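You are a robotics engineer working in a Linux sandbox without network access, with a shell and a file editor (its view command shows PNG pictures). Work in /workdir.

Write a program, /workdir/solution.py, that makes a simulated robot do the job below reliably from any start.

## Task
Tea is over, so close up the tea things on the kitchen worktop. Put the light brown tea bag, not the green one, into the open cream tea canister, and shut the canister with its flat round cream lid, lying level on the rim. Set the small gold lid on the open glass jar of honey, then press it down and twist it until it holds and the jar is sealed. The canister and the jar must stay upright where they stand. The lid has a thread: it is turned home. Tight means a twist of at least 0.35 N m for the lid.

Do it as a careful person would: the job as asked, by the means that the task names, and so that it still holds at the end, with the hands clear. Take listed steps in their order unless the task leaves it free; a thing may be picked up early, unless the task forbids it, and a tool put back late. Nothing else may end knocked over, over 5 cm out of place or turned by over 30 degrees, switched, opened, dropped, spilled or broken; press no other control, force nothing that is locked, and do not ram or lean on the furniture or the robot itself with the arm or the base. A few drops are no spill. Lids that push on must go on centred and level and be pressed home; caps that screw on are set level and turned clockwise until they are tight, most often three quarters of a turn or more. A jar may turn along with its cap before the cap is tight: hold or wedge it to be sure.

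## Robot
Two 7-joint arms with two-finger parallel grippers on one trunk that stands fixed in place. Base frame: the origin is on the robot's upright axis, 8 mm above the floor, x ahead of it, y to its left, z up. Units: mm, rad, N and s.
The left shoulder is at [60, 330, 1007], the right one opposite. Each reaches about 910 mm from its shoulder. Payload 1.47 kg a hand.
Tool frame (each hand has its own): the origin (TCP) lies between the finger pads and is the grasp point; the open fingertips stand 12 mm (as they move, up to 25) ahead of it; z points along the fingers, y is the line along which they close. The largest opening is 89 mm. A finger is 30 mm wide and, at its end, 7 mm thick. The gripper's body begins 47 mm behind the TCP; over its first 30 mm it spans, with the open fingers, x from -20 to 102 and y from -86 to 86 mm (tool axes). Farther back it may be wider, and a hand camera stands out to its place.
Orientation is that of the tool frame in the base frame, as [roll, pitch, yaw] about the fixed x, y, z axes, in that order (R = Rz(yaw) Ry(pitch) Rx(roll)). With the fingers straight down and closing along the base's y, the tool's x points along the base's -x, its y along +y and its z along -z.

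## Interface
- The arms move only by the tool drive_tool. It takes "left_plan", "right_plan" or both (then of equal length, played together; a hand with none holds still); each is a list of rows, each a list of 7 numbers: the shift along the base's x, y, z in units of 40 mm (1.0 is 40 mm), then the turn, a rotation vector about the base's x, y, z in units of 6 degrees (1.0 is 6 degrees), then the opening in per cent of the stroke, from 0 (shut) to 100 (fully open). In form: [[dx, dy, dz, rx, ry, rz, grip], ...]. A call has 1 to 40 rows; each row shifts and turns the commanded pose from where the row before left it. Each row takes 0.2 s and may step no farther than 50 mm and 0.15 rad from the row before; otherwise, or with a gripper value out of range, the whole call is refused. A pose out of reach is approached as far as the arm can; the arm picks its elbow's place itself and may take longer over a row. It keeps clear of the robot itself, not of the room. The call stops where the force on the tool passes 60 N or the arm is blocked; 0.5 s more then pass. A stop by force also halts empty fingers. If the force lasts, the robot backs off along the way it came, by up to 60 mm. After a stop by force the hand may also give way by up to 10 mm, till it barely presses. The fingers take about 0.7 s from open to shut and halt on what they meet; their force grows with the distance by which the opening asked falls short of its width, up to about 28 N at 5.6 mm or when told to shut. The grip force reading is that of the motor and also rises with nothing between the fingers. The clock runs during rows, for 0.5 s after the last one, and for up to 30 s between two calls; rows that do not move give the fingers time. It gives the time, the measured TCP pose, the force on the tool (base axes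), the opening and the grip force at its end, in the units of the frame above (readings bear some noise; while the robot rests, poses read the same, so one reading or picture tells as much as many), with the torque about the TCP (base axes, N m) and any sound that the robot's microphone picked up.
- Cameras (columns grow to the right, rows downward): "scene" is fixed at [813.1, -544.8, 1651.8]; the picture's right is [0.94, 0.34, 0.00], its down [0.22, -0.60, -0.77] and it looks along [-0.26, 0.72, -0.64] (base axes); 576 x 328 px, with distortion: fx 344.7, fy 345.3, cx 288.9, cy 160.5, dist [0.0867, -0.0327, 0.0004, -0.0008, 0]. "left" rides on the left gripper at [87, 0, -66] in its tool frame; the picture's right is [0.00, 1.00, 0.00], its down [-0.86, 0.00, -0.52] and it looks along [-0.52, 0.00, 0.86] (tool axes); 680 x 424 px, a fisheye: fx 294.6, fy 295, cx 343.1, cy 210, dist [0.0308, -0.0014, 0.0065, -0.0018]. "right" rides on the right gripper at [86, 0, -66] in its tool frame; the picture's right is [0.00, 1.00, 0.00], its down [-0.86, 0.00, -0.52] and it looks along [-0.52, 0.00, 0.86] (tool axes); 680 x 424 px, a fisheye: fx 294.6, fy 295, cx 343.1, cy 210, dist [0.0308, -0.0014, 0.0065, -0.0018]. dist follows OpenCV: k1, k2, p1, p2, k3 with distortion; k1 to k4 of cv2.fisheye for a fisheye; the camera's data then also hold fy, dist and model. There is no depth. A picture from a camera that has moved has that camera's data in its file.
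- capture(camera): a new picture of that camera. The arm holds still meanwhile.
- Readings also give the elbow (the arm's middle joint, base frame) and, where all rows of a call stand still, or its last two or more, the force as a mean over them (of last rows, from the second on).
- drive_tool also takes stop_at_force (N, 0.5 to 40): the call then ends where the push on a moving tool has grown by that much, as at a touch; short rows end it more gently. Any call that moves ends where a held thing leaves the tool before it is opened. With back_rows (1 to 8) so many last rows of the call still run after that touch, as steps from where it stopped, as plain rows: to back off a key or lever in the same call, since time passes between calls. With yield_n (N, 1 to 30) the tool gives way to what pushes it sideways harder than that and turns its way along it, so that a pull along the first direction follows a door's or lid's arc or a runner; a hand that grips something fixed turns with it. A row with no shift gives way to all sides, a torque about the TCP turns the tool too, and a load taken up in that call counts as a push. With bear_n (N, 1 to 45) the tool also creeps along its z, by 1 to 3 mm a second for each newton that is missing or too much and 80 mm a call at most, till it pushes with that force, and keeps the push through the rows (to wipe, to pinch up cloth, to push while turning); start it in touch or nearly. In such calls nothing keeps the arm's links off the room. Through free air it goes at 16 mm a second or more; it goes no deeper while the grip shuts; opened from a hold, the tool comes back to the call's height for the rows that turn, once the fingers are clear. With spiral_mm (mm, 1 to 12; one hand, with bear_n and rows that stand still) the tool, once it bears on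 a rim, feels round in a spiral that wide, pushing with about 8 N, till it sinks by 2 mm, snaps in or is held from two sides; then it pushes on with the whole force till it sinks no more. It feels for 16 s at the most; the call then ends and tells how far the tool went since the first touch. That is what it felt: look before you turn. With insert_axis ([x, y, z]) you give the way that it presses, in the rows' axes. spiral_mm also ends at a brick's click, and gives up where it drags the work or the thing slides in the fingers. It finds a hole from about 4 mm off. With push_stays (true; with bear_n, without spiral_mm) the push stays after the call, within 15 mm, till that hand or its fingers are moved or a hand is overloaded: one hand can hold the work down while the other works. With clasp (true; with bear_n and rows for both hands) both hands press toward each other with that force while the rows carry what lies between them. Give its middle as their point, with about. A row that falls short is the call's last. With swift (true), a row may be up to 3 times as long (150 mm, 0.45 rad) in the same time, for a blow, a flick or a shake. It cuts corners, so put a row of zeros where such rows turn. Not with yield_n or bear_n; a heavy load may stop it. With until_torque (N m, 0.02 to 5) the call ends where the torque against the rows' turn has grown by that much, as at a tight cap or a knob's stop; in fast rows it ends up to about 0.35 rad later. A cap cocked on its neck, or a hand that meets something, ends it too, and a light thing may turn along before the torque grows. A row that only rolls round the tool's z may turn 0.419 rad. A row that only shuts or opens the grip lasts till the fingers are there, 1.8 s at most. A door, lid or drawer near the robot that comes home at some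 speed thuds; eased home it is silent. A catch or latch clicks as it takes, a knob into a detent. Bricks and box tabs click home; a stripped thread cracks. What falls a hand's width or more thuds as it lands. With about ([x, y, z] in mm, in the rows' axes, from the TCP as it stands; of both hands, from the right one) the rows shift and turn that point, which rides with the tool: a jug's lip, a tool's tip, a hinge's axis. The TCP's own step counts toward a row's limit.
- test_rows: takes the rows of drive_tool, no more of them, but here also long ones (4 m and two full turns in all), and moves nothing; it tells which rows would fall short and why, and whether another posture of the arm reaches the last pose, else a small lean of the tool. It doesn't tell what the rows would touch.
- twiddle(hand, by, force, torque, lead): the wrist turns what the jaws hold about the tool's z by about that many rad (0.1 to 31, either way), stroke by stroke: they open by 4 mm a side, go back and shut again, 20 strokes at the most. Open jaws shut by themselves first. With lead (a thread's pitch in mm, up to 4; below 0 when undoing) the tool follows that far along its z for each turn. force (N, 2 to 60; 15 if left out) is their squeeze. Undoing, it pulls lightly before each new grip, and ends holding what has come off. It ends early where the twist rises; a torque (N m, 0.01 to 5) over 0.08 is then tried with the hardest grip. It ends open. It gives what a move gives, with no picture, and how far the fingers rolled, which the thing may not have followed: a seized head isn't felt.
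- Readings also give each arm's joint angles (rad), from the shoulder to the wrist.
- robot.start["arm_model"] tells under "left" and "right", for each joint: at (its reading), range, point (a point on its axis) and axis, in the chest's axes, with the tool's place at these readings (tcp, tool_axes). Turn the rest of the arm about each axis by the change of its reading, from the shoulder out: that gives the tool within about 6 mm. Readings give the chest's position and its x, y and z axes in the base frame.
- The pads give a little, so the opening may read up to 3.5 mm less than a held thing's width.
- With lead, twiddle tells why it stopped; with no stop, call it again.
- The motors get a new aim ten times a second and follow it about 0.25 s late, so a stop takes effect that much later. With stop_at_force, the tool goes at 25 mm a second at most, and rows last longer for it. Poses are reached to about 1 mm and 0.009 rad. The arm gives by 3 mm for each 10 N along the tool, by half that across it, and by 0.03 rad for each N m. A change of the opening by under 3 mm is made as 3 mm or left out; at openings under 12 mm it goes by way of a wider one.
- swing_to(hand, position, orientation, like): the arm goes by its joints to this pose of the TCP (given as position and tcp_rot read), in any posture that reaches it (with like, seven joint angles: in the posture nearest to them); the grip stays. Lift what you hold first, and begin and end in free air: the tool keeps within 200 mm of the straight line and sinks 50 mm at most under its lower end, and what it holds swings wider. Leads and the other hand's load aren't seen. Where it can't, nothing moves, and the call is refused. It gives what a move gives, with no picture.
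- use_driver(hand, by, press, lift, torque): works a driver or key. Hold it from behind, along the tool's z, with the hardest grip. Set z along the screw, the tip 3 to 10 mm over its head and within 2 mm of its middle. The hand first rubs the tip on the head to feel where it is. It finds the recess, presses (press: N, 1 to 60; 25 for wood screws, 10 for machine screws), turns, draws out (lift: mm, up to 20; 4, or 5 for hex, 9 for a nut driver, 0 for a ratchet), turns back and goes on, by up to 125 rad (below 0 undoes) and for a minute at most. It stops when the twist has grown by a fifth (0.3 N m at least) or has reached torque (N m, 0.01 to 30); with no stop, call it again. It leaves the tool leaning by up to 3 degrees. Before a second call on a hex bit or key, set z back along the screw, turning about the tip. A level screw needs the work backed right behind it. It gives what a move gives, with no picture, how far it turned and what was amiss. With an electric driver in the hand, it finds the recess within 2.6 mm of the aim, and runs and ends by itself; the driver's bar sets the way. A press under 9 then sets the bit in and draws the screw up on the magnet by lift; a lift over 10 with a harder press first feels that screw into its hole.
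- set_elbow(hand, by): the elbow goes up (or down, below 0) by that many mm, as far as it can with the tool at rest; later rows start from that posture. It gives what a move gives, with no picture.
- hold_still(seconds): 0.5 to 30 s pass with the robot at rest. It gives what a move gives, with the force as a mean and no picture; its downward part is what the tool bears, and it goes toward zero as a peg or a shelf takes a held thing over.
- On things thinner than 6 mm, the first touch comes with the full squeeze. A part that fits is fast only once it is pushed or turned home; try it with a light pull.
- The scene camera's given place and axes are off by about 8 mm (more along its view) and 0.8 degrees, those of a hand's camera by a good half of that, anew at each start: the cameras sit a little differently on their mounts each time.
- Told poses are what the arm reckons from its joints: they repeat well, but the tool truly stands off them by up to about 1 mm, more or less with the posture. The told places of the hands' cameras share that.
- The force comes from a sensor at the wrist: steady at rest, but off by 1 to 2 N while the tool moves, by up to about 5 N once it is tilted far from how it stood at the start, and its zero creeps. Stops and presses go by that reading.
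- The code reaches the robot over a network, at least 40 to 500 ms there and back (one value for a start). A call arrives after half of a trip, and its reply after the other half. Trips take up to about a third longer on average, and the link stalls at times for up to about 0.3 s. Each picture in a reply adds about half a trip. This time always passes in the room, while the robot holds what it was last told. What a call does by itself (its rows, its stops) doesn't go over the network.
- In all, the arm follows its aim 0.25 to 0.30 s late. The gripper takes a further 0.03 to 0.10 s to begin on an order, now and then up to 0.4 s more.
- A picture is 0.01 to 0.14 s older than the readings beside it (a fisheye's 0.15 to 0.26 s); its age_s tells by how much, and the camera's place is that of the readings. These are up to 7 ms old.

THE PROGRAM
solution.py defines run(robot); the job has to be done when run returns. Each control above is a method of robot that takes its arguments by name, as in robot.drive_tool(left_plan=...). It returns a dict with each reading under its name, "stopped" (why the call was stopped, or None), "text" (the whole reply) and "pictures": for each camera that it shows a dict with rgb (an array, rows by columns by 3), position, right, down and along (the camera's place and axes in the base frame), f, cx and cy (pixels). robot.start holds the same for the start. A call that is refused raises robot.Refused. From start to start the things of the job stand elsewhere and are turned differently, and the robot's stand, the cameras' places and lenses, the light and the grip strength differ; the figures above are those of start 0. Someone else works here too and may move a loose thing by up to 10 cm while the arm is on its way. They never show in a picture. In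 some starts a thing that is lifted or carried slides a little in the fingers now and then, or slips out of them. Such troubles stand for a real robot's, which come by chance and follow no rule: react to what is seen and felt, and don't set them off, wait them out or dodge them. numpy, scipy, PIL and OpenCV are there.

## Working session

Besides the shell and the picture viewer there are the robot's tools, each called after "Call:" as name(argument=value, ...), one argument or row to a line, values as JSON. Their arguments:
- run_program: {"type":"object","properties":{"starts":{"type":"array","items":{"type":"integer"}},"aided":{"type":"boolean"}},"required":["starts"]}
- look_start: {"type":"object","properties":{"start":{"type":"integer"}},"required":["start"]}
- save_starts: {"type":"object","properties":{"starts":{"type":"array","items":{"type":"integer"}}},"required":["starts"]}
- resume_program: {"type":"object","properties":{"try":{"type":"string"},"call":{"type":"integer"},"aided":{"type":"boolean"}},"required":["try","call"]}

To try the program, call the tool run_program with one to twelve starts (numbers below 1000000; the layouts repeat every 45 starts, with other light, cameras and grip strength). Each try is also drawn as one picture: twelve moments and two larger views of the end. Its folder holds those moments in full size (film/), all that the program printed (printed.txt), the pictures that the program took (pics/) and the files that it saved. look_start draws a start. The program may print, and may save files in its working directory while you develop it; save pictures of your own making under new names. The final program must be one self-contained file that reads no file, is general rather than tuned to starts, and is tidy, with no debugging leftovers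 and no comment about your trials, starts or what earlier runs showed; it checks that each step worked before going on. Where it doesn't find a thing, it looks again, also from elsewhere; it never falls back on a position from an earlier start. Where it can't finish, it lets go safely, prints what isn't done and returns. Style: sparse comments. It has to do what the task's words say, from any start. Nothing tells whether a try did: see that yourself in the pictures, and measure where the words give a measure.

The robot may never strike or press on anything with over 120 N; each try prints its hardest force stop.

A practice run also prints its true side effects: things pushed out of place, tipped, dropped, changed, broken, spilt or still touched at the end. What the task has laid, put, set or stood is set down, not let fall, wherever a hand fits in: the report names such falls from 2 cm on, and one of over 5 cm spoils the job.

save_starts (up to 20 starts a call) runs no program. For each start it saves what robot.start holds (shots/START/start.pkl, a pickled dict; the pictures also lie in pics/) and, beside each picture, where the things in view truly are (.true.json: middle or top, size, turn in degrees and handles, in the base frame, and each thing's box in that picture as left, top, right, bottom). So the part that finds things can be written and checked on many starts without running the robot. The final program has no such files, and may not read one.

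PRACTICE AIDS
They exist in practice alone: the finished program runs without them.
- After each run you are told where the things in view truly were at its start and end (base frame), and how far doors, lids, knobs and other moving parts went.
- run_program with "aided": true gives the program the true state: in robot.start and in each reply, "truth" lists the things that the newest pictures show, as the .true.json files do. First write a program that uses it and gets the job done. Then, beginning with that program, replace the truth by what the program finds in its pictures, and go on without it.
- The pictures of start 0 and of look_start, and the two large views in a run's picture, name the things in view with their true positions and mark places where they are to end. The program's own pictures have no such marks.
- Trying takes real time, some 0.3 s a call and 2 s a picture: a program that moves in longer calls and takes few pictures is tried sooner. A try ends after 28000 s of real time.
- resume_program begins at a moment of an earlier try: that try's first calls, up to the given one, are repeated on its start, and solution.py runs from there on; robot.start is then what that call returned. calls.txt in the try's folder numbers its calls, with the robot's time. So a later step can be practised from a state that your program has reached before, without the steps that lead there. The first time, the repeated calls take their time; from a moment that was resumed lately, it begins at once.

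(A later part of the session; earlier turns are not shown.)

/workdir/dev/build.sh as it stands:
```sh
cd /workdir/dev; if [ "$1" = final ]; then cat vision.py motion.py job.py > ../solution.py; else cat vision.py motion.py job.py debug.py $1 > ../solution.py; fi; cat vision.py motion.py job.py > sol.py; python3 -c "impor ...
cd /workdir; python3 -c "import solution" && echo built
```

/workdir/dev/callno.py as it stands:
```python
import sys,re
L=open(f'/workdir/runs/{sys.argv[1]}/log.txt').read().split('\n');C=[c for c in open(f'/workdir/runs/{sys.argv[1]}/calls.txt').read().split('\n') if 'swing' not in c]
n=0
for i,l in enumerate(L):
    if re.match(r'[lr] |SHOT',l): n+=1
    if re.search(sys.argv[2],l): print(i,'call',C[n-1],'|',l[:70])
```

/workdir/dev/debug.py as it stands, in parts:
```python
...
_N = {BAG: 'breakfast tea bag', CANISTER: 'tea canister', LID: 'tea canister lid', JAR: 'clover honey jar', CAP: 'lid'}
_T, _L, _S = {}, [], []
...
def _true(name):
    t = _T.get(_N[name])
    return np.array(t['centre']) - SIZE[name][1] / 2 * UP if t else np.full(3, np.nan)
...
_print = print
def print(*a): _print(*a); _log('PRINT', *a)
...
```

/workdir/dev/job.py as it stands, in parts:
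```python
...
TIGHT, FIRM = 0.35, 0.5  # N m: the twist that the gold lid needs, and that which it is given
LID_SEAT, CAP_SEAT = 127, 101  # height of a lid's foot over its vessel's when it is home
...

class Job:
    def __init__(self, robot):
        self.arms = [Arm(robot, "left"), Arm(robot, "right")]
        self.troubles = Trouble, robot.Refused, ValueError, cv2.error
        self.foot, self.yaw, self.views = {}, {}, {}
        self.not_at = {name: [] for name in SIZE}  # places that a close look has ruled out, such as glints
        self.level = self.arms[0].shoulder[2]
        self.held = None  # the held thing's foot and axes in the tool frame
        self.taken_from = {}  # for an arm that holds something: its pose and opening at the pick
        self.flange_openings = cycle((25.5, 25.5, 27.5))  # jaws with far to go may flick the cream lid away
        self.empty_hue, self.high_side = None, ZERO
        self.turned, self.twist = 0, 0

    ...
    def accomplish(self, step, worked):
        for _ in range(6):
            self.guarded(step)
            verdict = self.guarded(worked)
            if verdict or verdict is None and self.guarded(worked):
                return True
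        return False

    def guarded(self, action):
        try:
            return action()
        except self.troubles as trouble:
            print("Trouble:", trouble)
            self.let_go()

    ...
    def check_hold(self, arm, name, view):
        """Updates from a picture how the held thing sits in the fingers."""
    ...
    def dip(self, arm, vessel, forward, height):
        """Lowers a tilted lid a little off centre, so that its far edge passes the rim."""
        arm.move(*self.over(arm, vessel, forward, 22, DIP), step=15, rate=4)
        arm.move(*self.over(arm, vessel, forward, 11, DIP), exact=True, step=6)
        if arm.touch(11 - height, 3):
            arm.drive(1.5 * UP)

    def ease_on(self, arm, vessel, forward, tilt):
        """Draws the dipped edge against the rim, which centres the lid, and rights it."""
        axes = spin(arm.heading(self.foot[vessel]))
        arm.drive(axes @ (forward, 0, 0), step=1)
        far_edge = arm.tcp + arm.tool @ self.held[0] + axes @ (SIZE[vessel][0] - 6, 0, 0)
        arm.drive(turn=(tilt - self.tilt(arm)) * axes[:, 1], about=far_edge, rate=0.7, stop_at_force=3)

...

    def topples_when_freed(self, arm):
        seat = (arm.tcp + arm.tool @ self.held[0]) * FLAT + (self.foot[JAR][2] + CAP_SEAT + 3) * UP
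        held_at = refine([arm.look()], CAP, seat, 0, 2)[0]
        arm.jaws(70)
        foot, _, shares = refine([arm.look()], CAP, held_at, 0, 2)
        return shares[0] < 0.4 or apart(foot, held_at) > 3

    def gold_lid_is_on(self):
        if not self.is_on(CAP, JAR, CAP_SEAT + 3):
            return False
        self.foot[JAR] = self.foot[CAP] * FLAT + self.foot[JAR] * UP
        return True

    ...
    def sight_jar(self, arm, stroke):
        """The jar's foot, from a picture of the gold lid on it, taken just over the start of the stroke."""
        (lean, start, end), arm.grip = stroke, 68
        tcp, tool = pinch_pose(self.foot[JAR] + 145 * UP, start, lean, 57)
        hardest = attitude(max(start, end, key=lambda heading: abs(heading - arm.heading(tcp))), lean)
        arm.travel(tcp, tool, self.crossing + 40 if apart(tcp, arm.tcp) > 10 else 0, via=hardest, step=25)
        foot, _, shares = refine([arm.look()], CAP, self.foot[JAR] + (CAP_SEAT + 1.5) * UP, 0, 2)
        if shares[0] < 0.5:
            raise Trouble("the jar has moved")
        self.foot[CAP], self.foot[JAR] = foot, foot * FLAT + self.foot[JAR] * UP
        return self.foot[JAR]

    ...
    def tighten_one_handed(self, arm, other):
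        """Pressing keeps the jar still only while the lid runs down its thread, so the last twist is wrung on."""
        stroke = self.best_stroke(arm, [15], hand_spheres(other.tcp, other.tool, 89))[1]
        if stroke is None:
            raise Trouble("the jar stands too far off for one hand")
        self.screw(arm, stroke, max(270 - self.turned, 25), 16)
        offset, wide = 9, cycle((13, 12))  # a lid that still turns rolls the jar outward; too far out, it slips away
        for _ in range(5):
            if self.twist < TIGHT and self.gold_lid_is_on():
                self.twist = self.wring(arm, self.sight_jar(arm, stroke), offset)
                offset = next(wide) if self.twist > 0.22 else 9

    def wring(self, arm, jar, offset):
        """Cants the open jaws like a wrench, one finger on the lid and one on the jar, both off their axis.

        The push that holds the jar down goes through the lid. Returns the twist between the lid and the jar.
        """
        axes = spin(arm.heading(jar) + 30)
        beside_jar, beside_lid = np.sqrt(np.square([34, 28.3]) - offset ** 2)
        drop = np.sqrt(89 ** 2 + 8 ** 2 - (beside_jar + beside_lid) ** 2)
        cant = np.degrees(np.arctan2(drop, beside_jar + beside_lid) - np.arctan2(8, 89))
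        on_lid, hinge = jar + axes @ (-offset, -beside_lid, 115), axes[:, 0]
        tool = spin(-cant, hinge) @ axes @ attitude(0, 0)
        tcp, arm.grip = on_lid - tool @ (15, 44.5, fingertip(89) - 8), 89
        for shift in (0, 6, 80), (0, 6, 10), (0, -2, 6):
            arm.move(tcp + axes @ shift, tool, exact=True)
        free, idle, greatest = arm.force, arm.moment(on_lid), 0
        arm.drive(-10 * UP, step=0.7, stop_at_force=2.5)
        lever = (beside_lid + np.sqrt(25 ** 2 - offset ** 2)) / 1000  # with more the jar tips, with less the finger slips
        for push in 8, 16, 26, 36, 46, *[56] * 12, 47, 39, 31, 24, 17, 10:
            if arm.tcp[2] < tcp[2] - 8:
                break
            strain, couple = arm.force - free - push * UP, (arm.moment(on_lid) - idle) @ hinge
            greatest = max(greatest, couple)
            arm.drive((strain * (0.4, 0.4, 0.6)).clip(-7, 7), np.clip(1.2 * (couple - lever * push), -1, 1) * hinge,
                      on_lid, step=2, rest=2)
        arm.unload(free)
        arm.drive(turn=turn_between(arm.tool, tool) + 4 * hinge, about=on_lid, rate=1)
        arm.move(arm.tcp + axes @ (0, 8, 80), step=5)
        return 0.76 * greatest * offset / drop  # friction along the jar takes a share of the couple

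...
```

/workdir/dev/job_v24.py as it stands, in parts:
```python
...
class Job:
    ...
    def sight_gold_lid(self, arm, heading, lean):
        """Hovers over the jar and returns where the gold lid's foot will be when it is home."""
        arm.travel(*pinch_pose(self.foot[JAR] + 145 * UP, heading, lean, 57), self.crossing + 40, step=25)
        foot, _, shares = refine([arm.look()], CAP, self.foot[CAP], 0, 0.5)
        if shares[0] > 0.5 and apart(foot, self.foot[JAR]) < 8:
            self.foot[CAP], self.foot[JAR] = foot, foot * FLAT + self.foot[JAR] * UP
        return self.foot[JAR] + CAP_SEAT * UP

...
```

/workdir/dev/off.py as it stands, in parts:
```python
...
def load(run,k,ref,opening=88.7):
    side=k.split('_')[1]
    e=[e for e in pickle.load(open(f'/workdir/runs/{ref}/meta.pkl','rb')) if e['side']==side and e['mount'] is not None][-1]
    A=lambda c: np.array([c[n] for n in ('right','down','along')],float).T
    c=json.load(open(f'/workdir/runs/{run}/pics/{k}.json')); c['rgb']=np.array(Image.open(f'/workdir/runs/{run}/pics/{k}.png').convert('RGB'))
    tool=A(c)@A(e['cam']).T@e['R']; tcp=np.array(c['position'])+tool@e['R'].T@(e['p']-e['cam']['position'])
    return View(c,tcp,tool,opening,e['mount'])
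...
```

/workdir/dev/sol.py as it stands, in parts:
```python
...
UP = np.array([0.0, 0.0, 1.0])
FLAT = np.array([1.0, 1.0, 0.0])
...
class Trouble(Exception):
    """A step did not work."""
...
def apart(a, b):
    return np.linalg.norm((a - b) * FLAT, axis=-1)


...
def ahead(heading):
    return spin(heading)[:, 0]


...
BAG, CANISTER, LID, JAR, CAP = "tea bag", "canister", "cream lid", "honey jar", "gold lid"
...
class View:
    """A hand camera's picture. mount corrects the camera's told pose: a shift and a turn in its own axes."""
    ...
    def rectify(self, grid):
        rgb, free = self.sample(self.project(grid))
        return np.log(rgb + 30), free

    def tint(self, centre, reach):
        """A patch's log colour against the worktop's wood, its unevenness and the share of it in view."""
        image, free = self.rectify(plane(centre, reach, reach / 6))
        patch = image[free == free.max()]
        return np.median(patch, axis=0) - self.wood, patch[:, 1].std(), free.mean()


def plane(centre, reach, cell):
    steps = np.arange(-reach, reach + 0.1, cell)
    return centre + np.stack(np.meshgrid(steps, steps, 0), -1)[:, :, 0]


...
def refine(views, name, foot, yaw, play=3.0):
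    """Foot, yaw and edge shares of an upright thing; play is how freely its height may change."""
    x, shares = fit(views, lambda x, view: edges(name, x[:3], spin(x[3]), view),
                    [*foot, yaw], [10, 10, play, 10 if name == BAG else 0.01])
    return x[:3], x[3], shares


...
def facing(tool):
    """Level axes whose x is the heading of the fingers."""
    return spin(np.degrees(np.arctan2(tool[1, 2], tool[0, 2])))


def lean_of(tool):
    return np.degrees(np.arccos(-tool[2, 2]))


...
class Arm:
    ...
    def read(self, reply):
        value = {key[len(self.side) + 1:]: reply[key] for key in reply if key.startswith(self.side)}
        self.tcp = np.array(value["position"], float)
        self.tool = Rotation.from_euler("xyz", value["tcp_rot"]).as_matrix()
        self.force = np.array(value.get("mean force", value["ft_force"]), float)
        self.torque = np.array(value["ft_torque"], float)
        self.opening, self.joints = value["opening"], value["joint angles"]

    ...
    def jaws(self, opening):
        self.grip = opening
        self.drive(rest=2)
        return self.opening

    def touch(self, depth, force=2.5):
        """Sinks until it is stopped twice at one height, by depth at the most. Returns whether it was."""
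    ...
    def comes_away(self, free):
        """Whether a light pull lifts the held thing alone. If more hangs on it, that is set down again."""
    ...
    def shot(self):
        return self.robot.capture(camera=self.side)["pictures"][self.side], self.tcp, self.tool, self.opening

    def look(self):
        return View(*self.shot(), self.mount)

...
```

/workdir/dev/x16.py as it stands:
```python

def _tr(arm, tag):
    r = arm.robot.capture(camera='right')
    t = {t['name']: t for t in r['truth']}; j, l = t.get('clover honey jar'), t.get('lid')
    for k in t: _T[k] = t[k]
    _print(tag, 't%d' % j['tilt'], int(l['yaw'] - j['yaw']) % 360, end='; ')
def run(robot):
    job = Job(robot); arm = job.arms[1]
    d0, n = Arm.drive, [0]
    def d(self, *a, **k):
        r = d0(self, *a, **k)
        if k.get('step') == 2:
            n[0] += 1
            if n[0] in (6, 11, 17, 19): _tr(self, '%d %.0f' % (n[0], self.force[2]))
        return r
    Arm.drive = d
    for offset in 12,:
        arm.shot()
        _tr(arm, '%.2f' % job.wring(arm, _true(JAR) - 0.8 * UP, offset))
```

Call:
resume_program(
  try="134_start111061",
  call=279,
  aided=true,
)

```text
start 111061: the program ran to its end; ended at 488 s after 36 calls; force stops 0; side effects: none; picture: runs/141_start111061/film.png
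truly, at the start (base frame, mm): breakfast tea bag middle [615.0, -384.0, 914.0], turned -50.0 degrees; tea canister middle [715.0, -470.0, 978.0], turned -50.0 degrees; tea canister lid middle [750.0, -310.0, 924.0], turned -50.0 degrees; clover honey jar middle [504.0, -610.0, 967.0], turned 160.0 degrees
truly, at the end (base frame, mm): tea canister middle [723.0, -470.0, 978.0], turned -50.0 degrees; tea canister lid middle [723.0, -470.0, 1051.0], turned -64.0 degrees; clover honey jar middle [506.0, -607.0, 967.0], turned 136.0 degrees; lid middle [506.0, -607.0, 1020.0], turned 34.0 degrees; large glass board middle [349.0, -688.0, 908.0], turned -50.0 degrees; white jug middle [635.0, -825.0, 1011.0], turned 30.0 degrees; brown mug middle [776.0, -649.0, 1180.0], turned -120.0 degrees; white mug middle [797.0, -629.0, 990.0], turned -145.0 degrees; grey mug middle [781.0, -729.0, 1080.0], turned -45.0 degrees; small glass board middle [724.0, -372.0, 908.0], turned -50.0 degrees; kitchen roll middle [524.0, -958.0, 1021.0], turned -50.0 degrees; mug tree middle [811.0, -684.0, 1081.0], turned -50.0 degrees; desert magnet middle [316.0, -473.0, 706.0], turned -140.0 degrees
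6 52 t2 263; 11 56 t3 260; 17 56 t4 257; 19 40 t3 257; 0.36 t0 258;
```

```bash
cd /workdir/dev; sed -i 's/np.sqrt(25 \*\* 2 - offset/np.sqrt(22 ** 2 - offset/' job.py; sh build.sh x16.py
```

```text
built
```

Call:
resume_program(
  try="134_start111061",
  call=279,
  aided=true,
)

```text
start 111061: the program ran to its end; ended at 489 s after 37 calls; force stops 0; side effects: none; picture: runs/142_start111061/film.png
truly, at the start (base frame, mm): breakfast tea bag middle [615.0, -384.0, 914.0], turned -50.0 degrees; tea canister middle [715.0, -470.0, 978.0], turned -50.0 degrees; tea canister lid middle [750.0, -310.0, 924.0], turned -50.0 degrees; clover honey jar middle [504.0, -610.0, 967.0], turned 160.0 degrees
truly, at the end (base frame, mm): tea canister middle [723.0, -470.0, 978.0], turned -50.0 degrees; tea canister lid middle [723.0, -470.0, 1051.0], turned -64.0 degrees; clover honey jar middle [509.0, -610.0, 967.0], turned 134.0 degrees; lid middle [509.0, -610.0, 1020.0], turned 36.0 degrees; large glass board middle [349.0, -688.0, 908.0], turned -50.0 degrees; white jug middle [635.0, -825.0, 1011.0], turned 30.0 degrees; brown mug middle [776.0, -649.0, 1180.0], turned -120.0 degrees; white mug middle [797.0, -629.0, 990.0], turned -145.0 degrees; grey mug middle [781.0, -729.0, 1080.0], turned -45.0 degrees; small glass board middle [724.0, -372.0, 908.0], turned -50.0 degrees; kitchen roll middle [524.0, -958.0, 1021.0], turned -50.0 degrees; mug tree middle [811.0, -684.0, 1081.0], turned -50.0 degrees; desert magnet middle [316.0, -473.0, 706.0], turned -140.0 degrees
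6 52 t2 263; 11 55 t2 263; 17 54 t2 262; 19 40 t1 263; 0.36 t0 262;
```

```bash
cd /workdir/dev; python3 - <<'E'
s=open('job.py').read()
s=s.replace("np.sqrt(22 ** 2 - offset","np.sqrt(25 ** 2 - offset").replace("return 0.76 * greatest","return 0.78 * greatest")
a=s.index("        offset, wide = 9, cycle"); b=s.index("    def wring")
s=s[:a]+'''        # A lid that still turns rolls the jar outward, and too far out the jar slips away.
        for offset, enough in 3 * [(9, 0.22)] + [(12.5, TIGHT), (11.5, TIGHT)]:
            if self.twist < enough and self.gold_lid_is_on():
                self.twist = self.wring(arm, self.sight_jar(arm, stroke), offset)

'''+s[b:]
s=s.replace("  # with more the jar tips, with less the finger slips","  # any longer and the jar tips")
open('job.py','w').write(s)
E
sh build.sh; cat > t_top.py <<'E'
import pickle,glob,numpy as np
from PIL import Image
from sol import *
np.set_printoptions(precision=1,suppress=True)
def views(run):
    S=pickle.load(open(f'{run}/meta.pkl','rb')); fs=[f for f in sorted(glob.glob(f'{run}/pics/*.png')) if '/000_' not in f]
    return S,fs
def test(v,seat):
    out=[]
    for d in (0,0),(3,0),(-3,0),(0,3),(0,-3):
        foot,_,sh=refine([v],CAP,seat+(*d,0),0,2); out.append('%.2f/%.1f'%(sh[0],apart(foot,seat)))
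    return out
for run in sorted(glob.glob('/workdir/runs/140_*')):
    S,fs=views(run)
    i=[i for i,s in enumerate(S) if 'topples' in s['tag']][-1]; s=S[i]
    v=View(dict(s['cam'],rgb=np.array(Image.open(fs[i]).convert('RGB'))),s['p'],s['R'],s['opening'],s['mount'])
    print(run[-6:],*test(v,np.array(s['truth']['lid']['centre'])-7.5*UP))
import json
S,_=views('/workdir/runs/136_start221806'); s=[s for s in S if s['side']=='right'][-1]
j=json.load(open('/workdir/runs/139_start221806/pics/231_right.json'))
cam=dict(s['cam']); cam.update({k:j[k] for k in ('position','right','down','along')}); cam['rgb']=np.array(Image.open('/workdir/runs/139_start221806/pics/231_right.png').convert('RGB'))
A=lambda c:np.array([c[k] for k in ('right','down','along')]).T
R=A(cam)@A(s['cam']).T@s['R']
print('bad',*test(View(cam,np.array([507.8,-613.6,1033.9]),R,69.5,s['mount']),np.array([502,-609,1015.])))
E
python3 t_top.py
```

```text
built
111061 0.84/0.8 0.91/0.7 0.39/1.9 0.87/0.8 0.40/1.6
art721 0.93/0.7 0.75/1.7 0.53/4.7 0.44/1.5 0.94/0.7
art757 0.96/0.6 0.56/1.1 0.91/0.6 0.46/2.0 0.92/0.6
art766 0.85/0.9 0.81/1.2 0.40/3.5 0.77/0.3 0.84/1.0
art802 0.95/0.9 0.95/0.9 0.93/0.9 0.95/0.9 0.38/1.0
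art811 0.95/1.4 0.65/1.8 0.65/2.9 0.37/1.7 0.95/1.8
art847 1.00/0.4 0.56/1.5 1.00/0.3 0.40/1.1 0.83/0.7
art856 0.95/0.3 0.48/1.3 0.92/0.3 0.65/1.3 0.50/1.3
art892 0.98/0.3 0.99/0.3 0.70/0.7 0.49/1.0 0.98/0.3
art901 0.92/1.4 0.92/1.5 0.44/3.1 0.44/2.0 0.93/1.4
bad 0.46/2.3 0.29/3.6 0.43/2.4 0.27/2.3 0.56/3.4
```

```bash
cd /workdir/dev; python3 - <<'E'
s=open('job.py').read()
a=s.index("    def topples_when_freed"); b=s.index("    def gold_lid_is_on")
s=s[:a]+'''    def topples_when_freed(self, arm):
        arm.jaws(70)
        view, seat = arm.look(), (arm.tcp + arm.tool @ self.held[0]) * FLAT + (self.foot[JAR][2] + CAP_SEAT + 3) * UP
        return all(refine([view], CAP, seat + (*shift, 0), 0, 2)[2][0] < 0.68 for shift in product((0, -3, 3), repeat=2))

'''+s[b:]
open('job.py','w').write(s)
E
sed -i 's/for d in (0,0),(3,0),(-3,0),(0,3),(0,-3):/for d in product((0,-3,3),repeat=2):/' t_top.py; python3 t_top.py | tail -1
python3 callno.py 140_start721 "topples"; python3 callno.py 140_start757 "topples"
cat > x18.py <<'E'

def run(robot):
    job = Job(robot); arm = job.arms[1]; free = arm.force - 0.2 * UP
    arm.shot(); print(_T['lid']['centre'], _T[_N[JAR]]['centre'])
    print(arm.jaws(0), arm.comes_away(free))
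    print(*[l[l.index(' d '):l.index('Tz')] for l in _L if 'comes' in l and ' d ' in l])
    arm.jaws(70)
    arm.shot(); print(_T['lid'], _T[_N[JAR]]['centre'], arm.opening)
E
sh build.sh x18.py
```

```text
bad 0.46/2.3 0.56/3.4 0.27/2.3 0.43/2.4 0.35/4.0 0.32/3.8 0.29/3.6 0.31/5.5 0.26/4.0
62 call 54 101.7 s drive_tool | r jaws<topples_when_freed<set_on_gold_lid<guarded< p [ 504.8 -610.1 10
63 call 55 97.1 s drive_tool | r jaws<topples_when_freed<set_on_gold_lid<guarded< p [ 495.5 -666.6 10
built
```

Call:
resume_program(
  try="140_start721",
  call=54,
  aided=true,
)

```text
start 721: the program ran to its end; ended at 113 s after 8 calls; force stops 0; side effects: none; picture: runs/143_start721/film.png
truly, at the start (base frame, mm): breakfast tea bag middle [616.0, -384.0, 914.0], turned -50.0 degrees; tea canister middle [715.0, -470.0, 978.0], turned -50.0 degrees; tea canister lid middle [750.0, -310.0, 924.0], turned -50.0 degrees; clover honey jar middle [504.0, -610.0, 967.0], turned 161.0 degrees
truly, at the end (base frame, mm): breakfast tea bag middle [616.0, -384.0, 914.0], turned -50.0 degrees; tea canister middle [715.0, -470.0, 978.0], turned -50.0 degrees; tea canister lid middle [750.0, -310.0, 924.0], turned -50.0 degrees; clover honey jar middle [502.0, -608.0, 967.0], turned 161.0 degrees; lid middle [502.0, -608.0, 1023.0], turned -32.0 degrees; large glass board middle [348.0, -688.0, 908.0], turned -50.0 degrees; white jug middle [635.0, -825.0, 1011.0], turned 30.0 degrees; brown mug middle [776.0, -649.0, 1180.0], turned -120.0 degrees; white mug middle [797.0, -629.0, 990.0], turned -145.0 degrees; grey mug middle [781.0, -729.0, 1080.0], turned -45.0 degrees; mug tree middle [811.0, -684.0, 1081.0], turned -50.0 degrees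; kitchen roll middle [524.0, -958.0, 1021.0], turned -50.0 degrees; small glass board middle [723.0, -371.0, 908.0], turned -50.0 degrees; desert magnet middle [316.0, -473.0, 706.0], turned -140.0 degrees; coffee canister middle [611.0, -819.0, 1438.0], turned -140.0 degrees
truly, parts that move: front right ring knob turns from 0 (shut) to 165 (open) degrees: 0 at the start, 0 to 0 on the way, 0 at the end; back right ring knob turns from 0 (shut) to 165 (open) degrees: 0 at the start, 0 to 0 on the way, 0 at the end; top oven dial turns from 0 (shut) to 200 (open) degrees: 0 at the start, 0 to 0 on the way, 0 at the end
[502.0, -608.0, 1023.0] [502.0, -608.0, 967.0]
57.1 True
 d [ 0.3 -0.1  3. ] F [-0.1 -0.3  0.4]   d [ 0.1 -0.1  2.7] F [-0.1 -0.6  1. ]   d [-0.1  0.   3. ] F [-0.3 -0.4  1. ]   d [-0.4  0.1  3.2] F [-0.3 -0.3  1.2] 
{'name': 'lid', 'centre': [502.0, -608.0, 1023.0], 'size': [58.0, 57.0, 15.0], 'yaw': -32.0, 'tilt': 0, 'foot_top_z': [1015.0, 1030.0]} [502.0, -608.0, 967.0] 70.0
```

Call:
resume_program(
  try="140_start757",
  call=55,
  aided=true,
)

```text
start 757: the program ran to its end; ended at 108 s after 8 calls; force stops 0; side effects: none; picture: runs/144_start757/film.png
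truly, at the start (base frame, mm): breakfast tea bag middle [577.0, -369.0, 919.0], turned -47.0 degrees; tea canister middle [681.0, -450.0, 983.0], turned -47.0 degrees; tea canister lid middle [708.0, -288.0, 928.0], turned -47.0 degrees; clover honey jar middle [496.0, -667.0, 972.0], turned -79.0 degrees
truly, at the end (base frame, mm): breakfast tea bag middle [577.0, -369.0, 919.0], turned -47.0 degrees; tea canister middle [681.0, -450.0, 983.0], turned -47.0 degrees; tea canister lid middle [708.0, -288.0, 928.0], turned -47.0 degrees; clover honey jar middle [493.0, -665.0, 972.0], turned -79.0 degrees; lid middle [493.0, -665.0, 1027.0], turned -23.0 degrees; white jug middle [619.0, -809.0, 1015.0], turned 33.0 degrees; large glass board middle [325.0, -686.0, 913.0], turned -47.0 degrees; grey mug middle [760.0, -706.0, 1085.0], turned -42.0 degrees; brown mug middle [751.0, -626.0, 1185.0], turned -117.0 degrees; kitchen roll middle [514.0, -947.0, 1025.0], turned -47.0 degrees; white mug middle [771.0, -605.0, 995.0], turned -142.0 degrees; mug tree middle [788.0, -659.0, 1085.0], turned -47.0 degrees; small glass board middle [684.0, -351.0, 913.0], turned -47.0 degrees; bag holder middle [459.0, -1064.0, 1090.0], turned -47.0 degrees; coffee canister middle [650.0, -752.0, 1443.0], turned -137.0 degrees; sugar canister middle [562.0, -834.0, 1443.0], turned -137.0 degrees
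truly, parts that move: front right ring knob turns from 0 (shut) to 165 (open) degrees: 0 at the start, 0 to 0 on the way, 0 at the end; top oven dial turns from 0 (shut) to 200 (open) degrees: 0 at the start, 0 to 0 on the way, 0 at the end
[494.0, -665.0, 1027.0] [494.0, -665.0, 972.0]
57.6 True
 d [ 0.2 -0.1  2.8] F [ 0.2  0.2 -1. ]   d [ 0.  -0.2  2.7] F [0.1 0.2 0.2]   d [-0.2  0.2  3.2] F [0.1 0.2 0.3]   d [-0.2 -0.1  3.1] F [0.  0.2 0.1] 
{'name': 'lid', 'centre': [493.0, -665.0, 1027.0], 'size': [58.0, 57.0, 15.0], 'yaw': -23.0, 'tilt': 0, 'foot_top_z': [1020.0, 1035.0]} [493.0, -665.0, 972.0] 70.1
```

```bash
cd /workdir/dev; python3 - <<'E'
s=open('t_top.py').read()
a=s.index('def test'); b=s.index('for run in')
s=s[:a]+'''def test(v,seat,rgb0):
    v0=View(dict(v.lens,rgb=rgb0),v.tcp,v.tool,57,s['mount'])
    g=plane(seat+15*UP,20,2); d=np.abs(v.rectify(g)[0]-v0.rectify(g)[0])
    return ['%.3f'%d.mean(), '%.3f'%np.abs(v.tint(seat+15*UP,20)[0]-v0.tint(seat+15*UP,20)[0]).max()]
L=lambda f:np.array(Image.open(f).convert('RGB'))
'''+s[b:]
s=s.replace("-7.5*UP))","-7.5*UP,L(fs[i-1])))").replace("1015.])))","1015.]),L('/workdir/runs/139_start221806/pics/229_right.png')))")
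open('t_top2.py','w').write(s)
E
python3 t_top2.py
```

```text
111061 0.052 0.064
art721 0.121 0.082
art757 0.171 0.068
art766 0.086 0.077
art802 0.052 0.104
art811 0.079 0.043
art847 0.129 0.079
art856 0.098 0.072
art892 0.064 0.067
art901 0.057 0.048
bad 0.164 0.081
```

```bash
cd /workdir/runs; cat 0[6-9]*/log.txt 1*/log.txt 2>/dev/null | grep "HELD gold" | grep -o "share [0-9.]*" | sort | uniq -c | head -14 | tr '\n' ';'; cat 0[6-9]*/log.txt 1*/log.txt | grep -c "HELD gold"; cat 0[7-9]*/log.txt 1*/log.txt | grep "CALL sight_jar" | grep -o "float64(0\...[0-9]*" | cut -c9-12 | sort | uniq -c | head -12 | tr '\n' ';'; cat 0[7-9]*/log.txt 1*/log.txt | grep -c "CALL sight_jar"
```

```text
      1 share 0.73;      1 share 0.78;      2 share 0.79;      1 share 0.80;      2 share 0.82;      1 share 0.83;      1 share 0.84;      1 share 0.85;      3 share 0.87;      1 share 0.88;      6 share 0.89;      1 share 0.90;      4 share 0.91;      4 share 0.92;98
      1 0.50;      1 0.52;      1 0.54;      1 0.71;      1 0.72;      1 0.73;      1 0.74;      3 0.75;      1 0.77;      3 0.78;      2 0.79;      2 0.80;215
```

```bash
cd /workdir/runs; grep -H "CALL sight_jar" 0[7-9]*/log.txt 1*/log.txt | grep "float64(0\.5" | cut -c1-120; cd ../dev; python3 - <<'E'
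s=open('job.py').read()
a=s.index("    def topples_when_freed"); b=s.index("    def gold_lid_is_on")
s=s[:a]+'''    def topples_when_freed(self, arm):
        """Whether the gold lid looks cocked once the jaws are open. The same look twice over is due to the light."""
        arm.jaws(70)
        seat = (arm.tcp + arm.tool @ self.held[0]) * FLAT + (self.foot[JAR][2] + CAP_SEAT + 3) * UP
        last, self.level_look = self.level_look, sight_gold_lid(arm.look(), seat)[1]
        return self.level_look < min(0.65, last - 0.1)

'''+s[b:]
s=s.replace('''class Job:
''','''def sight_gold_lid(view, near):
    """The foot and edge share of a level gold lid seen from close by."""
    fits = [refine([view], CAP, near + (*shift, 0), 0, 2) for shift in product((0, -3, 3), repeat=2)]
    foot, _, shares = refine([view], CAP, max(fits, key=lambda f: f[2][0])[0] * FLAT + near * UP, 0, 2)
    return foot, shares[0]


class Job:
''')
s=s.replace('''        foot, _, shares = refine([arm.look()], CAP, self.foot[JAR] + (CAP_SEAT + 1.5) * UP, 0, 2)
        if shares[0] < 0.5:
''','''        foot, share = sight_gold_lid(arm.look(), self.foot[JAR] + (CAP_SEAT + 1.5) * UP)
        if share < 0.5:
''')
s=s.replace("self.turned, self.twist = 0, 0","self.level_look, self.turned, self.twist = 1, 0, 0")
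open('job.py','w').write(s)
E
sh build.sh; cat > t_top3.py <<'E'
import pickle,glob,numpy as np,time
from PIL import Image
from sol import *
np.set_printoptions(precision=2,suppress=True)
R=[]
for run in sorted(glob.glob('/workdir/runs/140_*')+glob.glob('/workdir/runs/123_*')):
    S=pickle.load(open(f'{run}/meta.pkl','rb')); fs=[f for f in sorted(glob.glob(f'{run}/pics/*.png')) if '/000_' not in f]
    for i,s in enumerate(S):
        if ('topples' in s['tag'] and s['opening']>65) or 'sight_jar' in s['tag']:
            v=View(dict(s['cam'],rgb=np.array(Image.open(fs[i]).convert('RGB'))),s['p'],s['R'],s['opening'],s['mount'])
            t=np.array(s['truth']['lid']['centre'])-7.5*UP
            near=s['foot'][JAR]+(CAP_SEAT+(1.5 if 'sight' in s['tag'] else 3))*UP
            t0=time.time(); f,sh=sight_gold_lid(v,near); dt=time.time()-t0
            g,_,sg=refine([v],CAP,near,0,2)
            m=max(refine([v], CAP, near + (*shift, 0), 0, 2)[2][0] for shift in product((0, -3, 3), repeat=2))
            R.append(('sight' in s['tag'],apart(f,t),sh,apart(g,t),sg[0],m,dt))
R=np.array(R)
for k in 0,1: print(np.percentile(R[R[:,0]==k],(0,10,50,90,100),axis=0))
E
python3 t_top3.py
```

```text
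113_start532/log.txt:CALL sight_jar (array([ 0.6, -0.6, -0.5]), [np.float64(0.5027718528484305)])
113_start532/log.txt:CALL sight_jar (array([ 0.4, -0.6, -0.5]), [np.float64(0.5466301170074277)])
113_start532/log.txt:CALL sight_jar (array([ 0.3, -0.3, -0.5]), [np.float64(0.5203904883108206)])
built
[[0.   0.34 0.86 0.45 0.81 0.88 0.07]
 [0.   0.34 0.87 0.71 0.81 0.89 0.07]
 [0.   0.73 0.95 1.01 0.89 0.96 0.07]
 [0.   1.41 0.97 1.62 0.96 0.98 0.08]
 [0.   1.41 1.   1.96 0.97 1.   0.08]]
[[1.   0.18 0.69 0.16 0.71 0.72 0.07]
 [1.   0.34 0.8  0.33 0.79 0.83 0.07]
 [1.   0.83 0.89 0.78 0.89 0.9  0.07]
 [1.   1.55 0.95 1.22 0.94 0.95 0.08]
 [1.   2.48 0.96 2.48 0.96 0.97 0.13]]
```

```bash
cd /workdir/dev; python3 - <<'E'
s=open('job.py').read()
a=s.index("def sight_gold_lid"); b=s.index("class Job:")
s=s[:a]+s[b:]
s=s.replace('''        foot, share = sight_gold_lid(arm.look(), self.foot[JAR] + (CAP_SEAT + 1.5) * UP)
        if share < 0.5:
''','''        foot, _, shares = refine([arm.look()], CAP, self.foot[JAR] + (CAP_SEAT + 1.5) * UP, 0, 2)
        if shares[0] < 0.5:
''')
s=s.replace('''        seat = (arm.tcp + arm.tool @ self.held[0]) * FLAT + (self.foot[JAR][2] + CAP_SEAT + 3) * UP
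        last, self.level_look = self.level_look, sight_gold_lid(arm.look(), seat)[1]
        return self.level_look < min(0.65, last - 0.1)
''','''        view, seat = arm.look(), (arm.tcp + arm.tool @ self.held[0]) * FLAT + (self.foot[JAR][2] + CAP_SEAT + 3) * UP
        shares = [refine([view], CAP, seat + (x, y, 0), 0, 2)[2][0] for x, y in product((0, -3, 3), repeat=2)]
        last, self.level_share = self.level_share, max(shares)
        return self.level_share < min(0.68, last - 0.1)
''').replace("self.level_look, self.turned, self.twist = 1, 0, 0","self.level_share, self.turned, self.twist = 1, 0, 0")
open('job.py','w').write(s)
E
sh build.sh; grep -E "CALL sight|PRINT" ../runs/113_start532/log.txt ../runs/123_start532/log.txt | cut -c1-130; cat > t_top4.py <<'E'
import pickle,glob,numpy as np
from PIL import Image
from sol import *
np.set_printoptions(precision=2,suppress=True)
R=[]
for run in sorted(glob.glob('/workdir/runs/140_*'))+['/workdir/runs/113_start532']:
    S=pickle.load(open(f'{run}/meta.pkl','rb')); fs=[f for f in sorted(glob.glob(f'{run}/pics/*.png')) if '/000_' not in f]
    for i,s in enumerate(S):
        if 'sight_jar' in s['tag']:
            v=View(dict(s['cam'],rgb=np.array(Image.open(fs[i]).convert('RGB'))),s['p'],s['R'],s['opening'],s['mount'])
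            near=s['foot'][JAR]+(CAP_SEAT+1.5)*UP
            R+=[[refine([v],CAP,near+d*ahead(a),0,2)[2][0] for d in (6,10,20,40,70)] for a in (0,100,200,290)]
            if '113' in run: Image.open(fs[i]).save('o.png')
print(np.percentile(R,(50,90,100),axis=0))
E
python3 t_top4.py
```

```text
built
../runs/113_start532/log.txt:PRINT Trouble: cannot find the gold lid
../runs/113_start532/log.txt:PRINT Trouble: cannot find the gold lid
../runs/113_start532/log.txt:PRINT Trouble: cannot find the gold lid
../runs/113_start532/log.txt:PRINT Trouble: cannot find the gold lid
../runs/113_start532/log.txt:PRINT Trouble: cannot find the gold lid
../runs/113_start532/log.txt:PRINT Trouble: cannot find the gold lid
../runs/113_start532/log.txt:PRINT False rel 32.0
../runs/113_start532/log.txt:CALL sight_jar (array([ 0.6, -0.6, -0.5]), [np.float64(0.5027718528484305)])
../runs/113_start532/log.txt:PRINT Trouble: the fingers missed the gold lid
../runs/113_start532/log.txt:CALL sight_jar (array([ 0.4, -0.6, -0.5]), [np.float64(0.5466301170074277)])
../runs/113_start532/log.txt:PRINT Trouble: the fingers missed the gold lid
../runs/113_start532/log.txt:PRINT Trouble: the jar has moved
../runs/113_start532/log.txt:CALL sight_jar (array([ 0.3, -0.3, -0.5]), [np.float64(0.5203904883108206)])
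../runs/113_start532/log.txt:PRINT Trouble: the fingers missed the gold lid
../runs/113_start532/log.txt:PRINT Trouble: the jar has moved
../runs/113_start532/log.txt:PRINT Trouble: the jar has moved
../runs/113_start532/log.txt:PRINT False 0 rel 32.0
../runs/123_start532/log.txt:CALL sight_jar (array([-0.3, -0.1, -0.5]), [np.float64(0.9356585989395777)])
../runs/123_start532/log.txt:CALL sight_jar (array([-0.7,  0.4, -0.5]), [np.float64(0.8857580009433959)])
../runs/123_start532/log.txt:CALL sight_jar (array([-0.7,  0.2, -0.5]), [np.float64(0.8981064847773976)])
../runs/123_start532/log.txt:PRINT True ['9:32', '12.5:42'] 0.42 turn 270.0
[[0.41 0.34 0.27 0.24 0.26]
 [0.58 0.5  0.39 0.33 0.34]
 [0.79 0.8  0.59 0.47 0.42]]
```

View /workdir/dev/o.png

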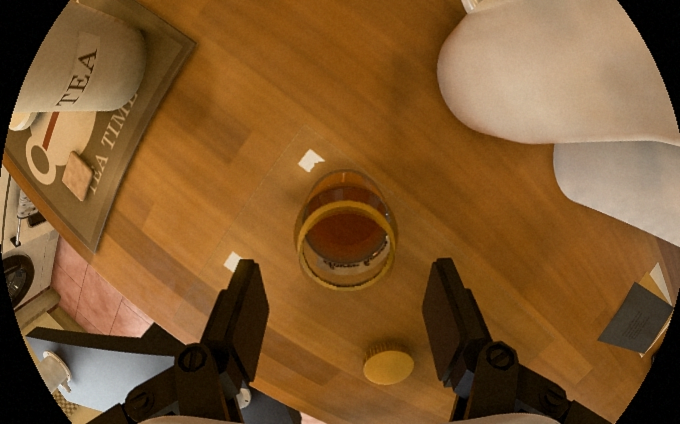

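```bash
cd /workdir/dev; python3 - <<'E'
import pickle,numpy as np
S=pickle.load(open('/workdir/runs/136_start221806/meta.pkl','rb'))
s=[s for s in S if s['side']=='right' and 'reach_for<pick<set_on' in s['tag']][-1]
print(s['tag'],s['p'])
open('x18.py','w').write(f'''
def _run(robot):
    job = Job(robot); arm = job.arms[1]; arm.grip = 0
    arm.mount = np.array({s['mount'].tolist()}); job.arms[0].mount = np.zeros(6)
    job.foot = {{k: np.array(v) for k, v in { {k:v.tolist() for k,v in s['foot'].items()} }.items()}}
    job.level = job.foot[JAR][2]
    job.taken_from[arm] = np.array([328, -695.6, 936.9]), np.array({s['R'].tolist()}), 70
    job.held = np.array([-13.7, 0, 23.2]), None
    def rest():
        t = job.topples_when_freed(arm); print(t, job.level_share)
        if t:
            arm.jaws(0)
            if arm.comes_away(np.array([-0.2, -0.7, -1.3])): raise Trouble('cocked')
    job.guarded(rest)
    print(job.gold_lid_is_on(), _T['lid'])
    print(job.accomplish(job.set_on_gold_lid, job.gold_lid_is_on), job.level_share, _T['lid'])
''')
E
sh build.sh x18.py
```

```text
look<reach_for<pick<set_on_gold_lid<guarded<acco [ 328.  -695.3  941.6]
built
```

Call:
resume_program(
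  try="124_start221806",
  call=191,
  aided=true,
)

```text
start 221806: the program ran to its end; ended at 362 s after 43 calls; force stops 0; side effects: none; picture: runs/145_start221806/film.png
truly, at the start (base frame, mm): breakfast tea bag middle [615.0, -384.0, 914.0], turned -50.0 degrees; tea canister middle [715.0, -470.0, 978.0], turned -50.0 degrees; tea canister lid middle [750.0, -310.0, 924.0], turned -50.0 degrees; clover honey jar middle [504.0, -610.0, 967.0], turned 160.0 degrees
truly, at the end (base frame, mm): tea canister middle [723.0, -473.0, 978.0], turned -51.0 degrees; tea canister lid middle [724.0, -473.0, 1051.0], turned -63.0 degrees; clover honey jar middle [502.0, -609.0, 967.0], turned 161.0 degrees; lid middle [507.0, -615.0, 1026.0], turned -30.0 degrees
False 0.7781130598580583
True {'name': 'lid', 'centre': [507.0, -615.0, 1026.0], 'size': [58.0, 57.0, 15.0], 'yaw': -30.0, 'tilt': 21, 'foot_top_z': [1006.0, 1046.0]}
Trouble: cannot find the honey jar
True 0.7781130598580583 {'name': 'lid', 'centre': [507.0, -615.0, 1026.0], 'size': [58.0, 57.0, 15.0], 'yaw': -30.0, 'tilt': 21, 'foot_top_z': [1006.0, 1046.0]}
```

```bash
cd /workdir/dev; python3 - <<'E'
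s=open('t_top.py').read()
a=s.index('def test'); b=s.index('for run in')
s=s[:a]+'''def test(v,seat,rgb0):
    v0=View(dict(v.lens,rgb=rgb0),v.tcp,v.tool,57,s['mount']); out=[]
    for e in (0,0,0),(4,-2,0),(-2,1,1.5):
        r=[max([refine([w],CAP,seat+e+(x,y,0),0,2) for x,y in product(range(-9,10,3),repeat=2)],key=lambda f:f[2][0]) for w in (v0,v)]
        out.append('%.1f (%.2f %.2f)'%(apart(r[0][0],r[1][0]),r[0][2][0],r[1][2][0]))
    return out
L=lambda f:np.array(Image.open(f).convert('RGB'))
'''+s[b:]
s=s.replace("-7.5*UP))","-7.5*UP,L(fs[i-1])))").replace("1015.])))","1015.]),L('/workdir/runs/139_start221806/pics/229_right.png')))")
open('t_top2.py','w').write(s)
E
python3 t_top2.py
```

```text
111061 0.5 (0.89 0.91) 0.3 (0.89 0.86) 0.6 (0.87 0.88)
art721 1.1 (0.95 0.94) 1.0 (0.90 0.95) 1.1 (0.90 0.95)
art757 0.2 (0.93 0.96) 0.2 (0.93 0.96) 0.2 (0.93 1.00)
art766 0.4 (0.88 0.85) 0.3 (0.88 0.88) 0.2 (0.88 0.88)
art802 0.3 (0.94 0.95) 0.3 (0.94 0.96) 0.4 (0.96 0.97)
art811 0.8 (0.96 0.95) 0.8 (0.96 0.95) 0.8 (0.96 0.95)
art847 0.7 (0.95 1.00) 0.7 (0.95 1.00) 0.7 (0.95 1.00)
art856 0.1 (0.96 0.95) 0.1 (0.96 0.95) 0.1 (0.96 0.94)
art892 0.0 (0.93 0.99) 0.0 (0.93 0.98) 0.1 (0.93 0.98)
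art901 0.4 (0.94 0.93) 0.4 (0.92 0.92) 0.3 (0.94 0.92)
bad 9.2 (0.93 0.76) 9.1 (0.93 0.79) 9.1 (0.95 0.82)
```

```bash
cd /workdir/dev; python3 - <<'E'
s=open('job.py').read()
a=s.index("    def topples_when_freed"); b=s.index("    def gold_lid_is_on")
s=s[:a]+'''    def topples_when_freed(self, arm):
        """Opens the jaws. A gold lid that is not on the thread then slides aside."""
        def place(view):
            fits = [refine([view], CAP, seat + (x, y, 0), 0, 2) for x, y in product(range(-9, 10, 3), repeat=2)]
            return max(fits, key=lambda f: f[2][0])[0]

        seat = (arm.tcp + arm.tool @ self.held[0]) * FLAT + (self.foot[JAR][2] + CAP_SEAT + 3) * UP
        held_at = place(arm.look())
        arm.jaws(70)
        return apart(place(arm.look()), held_at) > 4

'''+s[b:]
s=s.replace("self.level_share, self.turned, self.twist = 1, 0, 0","self.turned, self.twist = 0, 0")
open('job.py','w').write(s)
E
sed -i 's/, job.level_share//g' x18.py; sh build.sh x18.py; diff job_v124.py job.py
```

```text
built
474,475c474,477
<         if arm.tcp[2] > self.over(arm, JAR, 0, -4, 0)[0][2] and arm.comes_away(free):
<             raise Trouble("the gold lid does not go over the jar's neck")
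---
>         if arm.tcp[2] > self.over(arm, JAR, 0, -4, 0)[0][2] or self.topples_when_freed(arm):
>             arm.jaws(0)
>             if arm.comes_away(free):
>                 raise Trouble("the gold lid does not go over the jar's neck")
478a481,491
>     def topples_when_freed(self, arm):
>         """Opens the jaws. A gold lid that is not on the thread then slides aside."""
>         def place(view):
>             fits = [refine([view], CAP, seat + (x, y, 0), 0, 2) for x, y in product(range(-9, 10, 3), repeat=2)]
>             return max(fits, key=lambda f: f[2][0])[0]
> 
>         seat = (arm.tcp + arm.tool @ self.held[0]) * FLAT + (self.foot[JAR][2] + CAP_SEAT + 3) * UP
>         held_at = place(arm.look())
>         arm.jaws(70)
>         return apart(place(arm.look()), held_at) > 4
> 
605,606c618,620
<         for offset in 9, 12.5, 11:  # a lid that still turns rolls the jar outward; too far out, the jar slips away
<             if self.twist < TIGHT and self.gold_lid_is_on():
---
>         # A lid that still turns rolls the jar outward, and too far out the jar slips away.
>         for offset, enough in 3 * [(9, 0.22)] + [(12.5, TIGHT), (11.5, TIGHT)]:
>             if self.twist < enough and self.gold_lid_is_on():
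625,627c639,640
<         loading = [(push, 0.06 * push) for push in (8, 16, 26, 36, 46, 50, 50, 50, 50)]
<         easing = [(push, 0.046 * push) for push in (42, 34, 26, 18, 10)]
<         for push, wanted in loading + easing:  # with more couple the jar tips, with less the finger runs off the lid
---
>         lever = (beside_lid + np.sqrt(25 ** 2 - offset ** 2)) / 1000  # any longer and the jar tips
>         for push in 8, 16, 26, 36, 46, *[56] * 12, 47, 39, 31, 24, 17, 10:
632,633c645,646
<             arm.drive((strain * (0.4, 0.4, 0.6)).clip(-7, 7), np.clip(1.2 * (couple - wanted), -1, 1) * hinge, on_lid,
<                       step=2, rest=2)
---
>             arm.drive((strain * (0.4, 0.4, 0.6)).clip(-7, 7), np.clip(1.2 * (couple - lever * push), -1, 1) * hinge,
>                       on_lid, step=2, rest=2)
637c650
<         return 0.88 * greatest * offset / drop  # friction along the jar takes a share of the couple
---
>         return 0.78 * greatest * offset / drop  # friction along the jar takes a share of the couple
```

Call:
resume_program(
  try="124_start221806",
  call=191,
  aided=true,
)

```text
start 221806: the program ran to its end; ended at 1056 s after 416 calls; force stops 0; side effects: none; picture: runs/146_start221806/film.png
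truly, at the start (base frame, mm): breakfast tea bag middle [615.0, -384.0, 914.0], turned -50.0 degrees; tea canister middle [715.0, -470.0, 978.0], turned -50.0 degrees; tea canister lid middle [750.0, -310.0, 924.0], turned -50.0 degrees; clover honey jar middle [504.0, -610.0, 967.0], turned 160.0 degrees
truly, at the end (base frame, mm): tea canister middle [723.0, -473.0, 978.0], turned -51.0 degrees; tea canister lid middle [724.0, -473.0, 1051.0], turned -63.0 degrees; clover honey jar middle [504.0, -605.0, 967.0], turned 153.0 degrees
False
False {'name': 'lid', 'centre': [542.0, -700.0, 918.0], 'size': [58.0, 57.0, 15.0], 'yaw': -85.0, 'tilt': 180, 'foot_top_z': [911.0, 926.0]}
Trouble: the gold lid does not go over the jar's neck
Trouble: the gold lid does not go over the jar's neck
Trouble: the gold lid does not go over the jar's neck
Trouble: the gold lid does not go over the jar's neck
Trouble: the gold lid does not go over the jar's neck
Trouble: the gold lid does not go over the jar's neck
False {'name': 'lid', 'centre': [548.0, -709.0, 918.0], 'size': [58.0, 57.0, 15.0], 'yaw': -91.0, 'tilt': 171, 'foot_top_z': [904.0, 931.0]}
```

```bash
cd /workdir/dev; cp x18.py x19.py; python3 - <<'E'
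s=open('x19.py').read()
a=s.index("    job.held = np.array([-13.7")
s=s[:a]+'''    R0 = job.taken_from[arm][1]
    job.held = np.array([-13.7, 0, 23.2]), R0.T @ facing(R0)
    view = arm.look()
    job.check_hold(arm, CAP, view); job.check_hold(arm, CAP, view); _print(*[l for l in _L if 'HELD' in l], sep='\\n')
    d0 = Arm.drive
    def d(self, *a, **k):
        r = d0(self, *a, **k); w = _L[-1].split()[1][:14]; self.shot()
        _print(w, self.tcp, '%.1f' % lean_of(self.tool), self.force, bool(r), _T['lid']['centre'], _T['lid']['tilt'], _T[_N[JAR]]['centre'][:2])
        return r
    Arm.drive = d
    job.foot[JAR] = _true(JAR)
    job.dip(arm, JAR, 3.5, -9)
    job.ease_on(arm, JAR, -6, 0)
    arm.touch(12, 5)
def run(robot): _run(robot)
'''
open('x19.py','w').write(s)
E
sh build.sh x19.py; python3 - <<'E'
import pickle,glob
for run in sorted(glob.glob('/workdir/runs/140_*')):
    S=pickle.load(open(f'{run}/meta.pkl','rb'))
    print([(s['truth']['lid']['tilt'],s['truth']['lid']['centre'][2]-s['truth']['clover honey jar']['centre'][2]) for s in S if 'topples' in s['tag']],end=' ')
E
```

```text
built
[(0, 56.0), (0, 56.0)] [(1, 55.0), (0, 56.0)] [(0, 56.0), (0, 55.0)] [(0, 56.0), (0, 56.0)] [(1, 56.0), (0, 55.0)] [(1, 55.0), (0, 56.0)] [(0, 56.0), (0, 55.0)] [(0, 56.0), (0, 56.0)] [(0, 55.0), (0, 55.0)] [(0, 56.0), (0, 56.0)] 
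```

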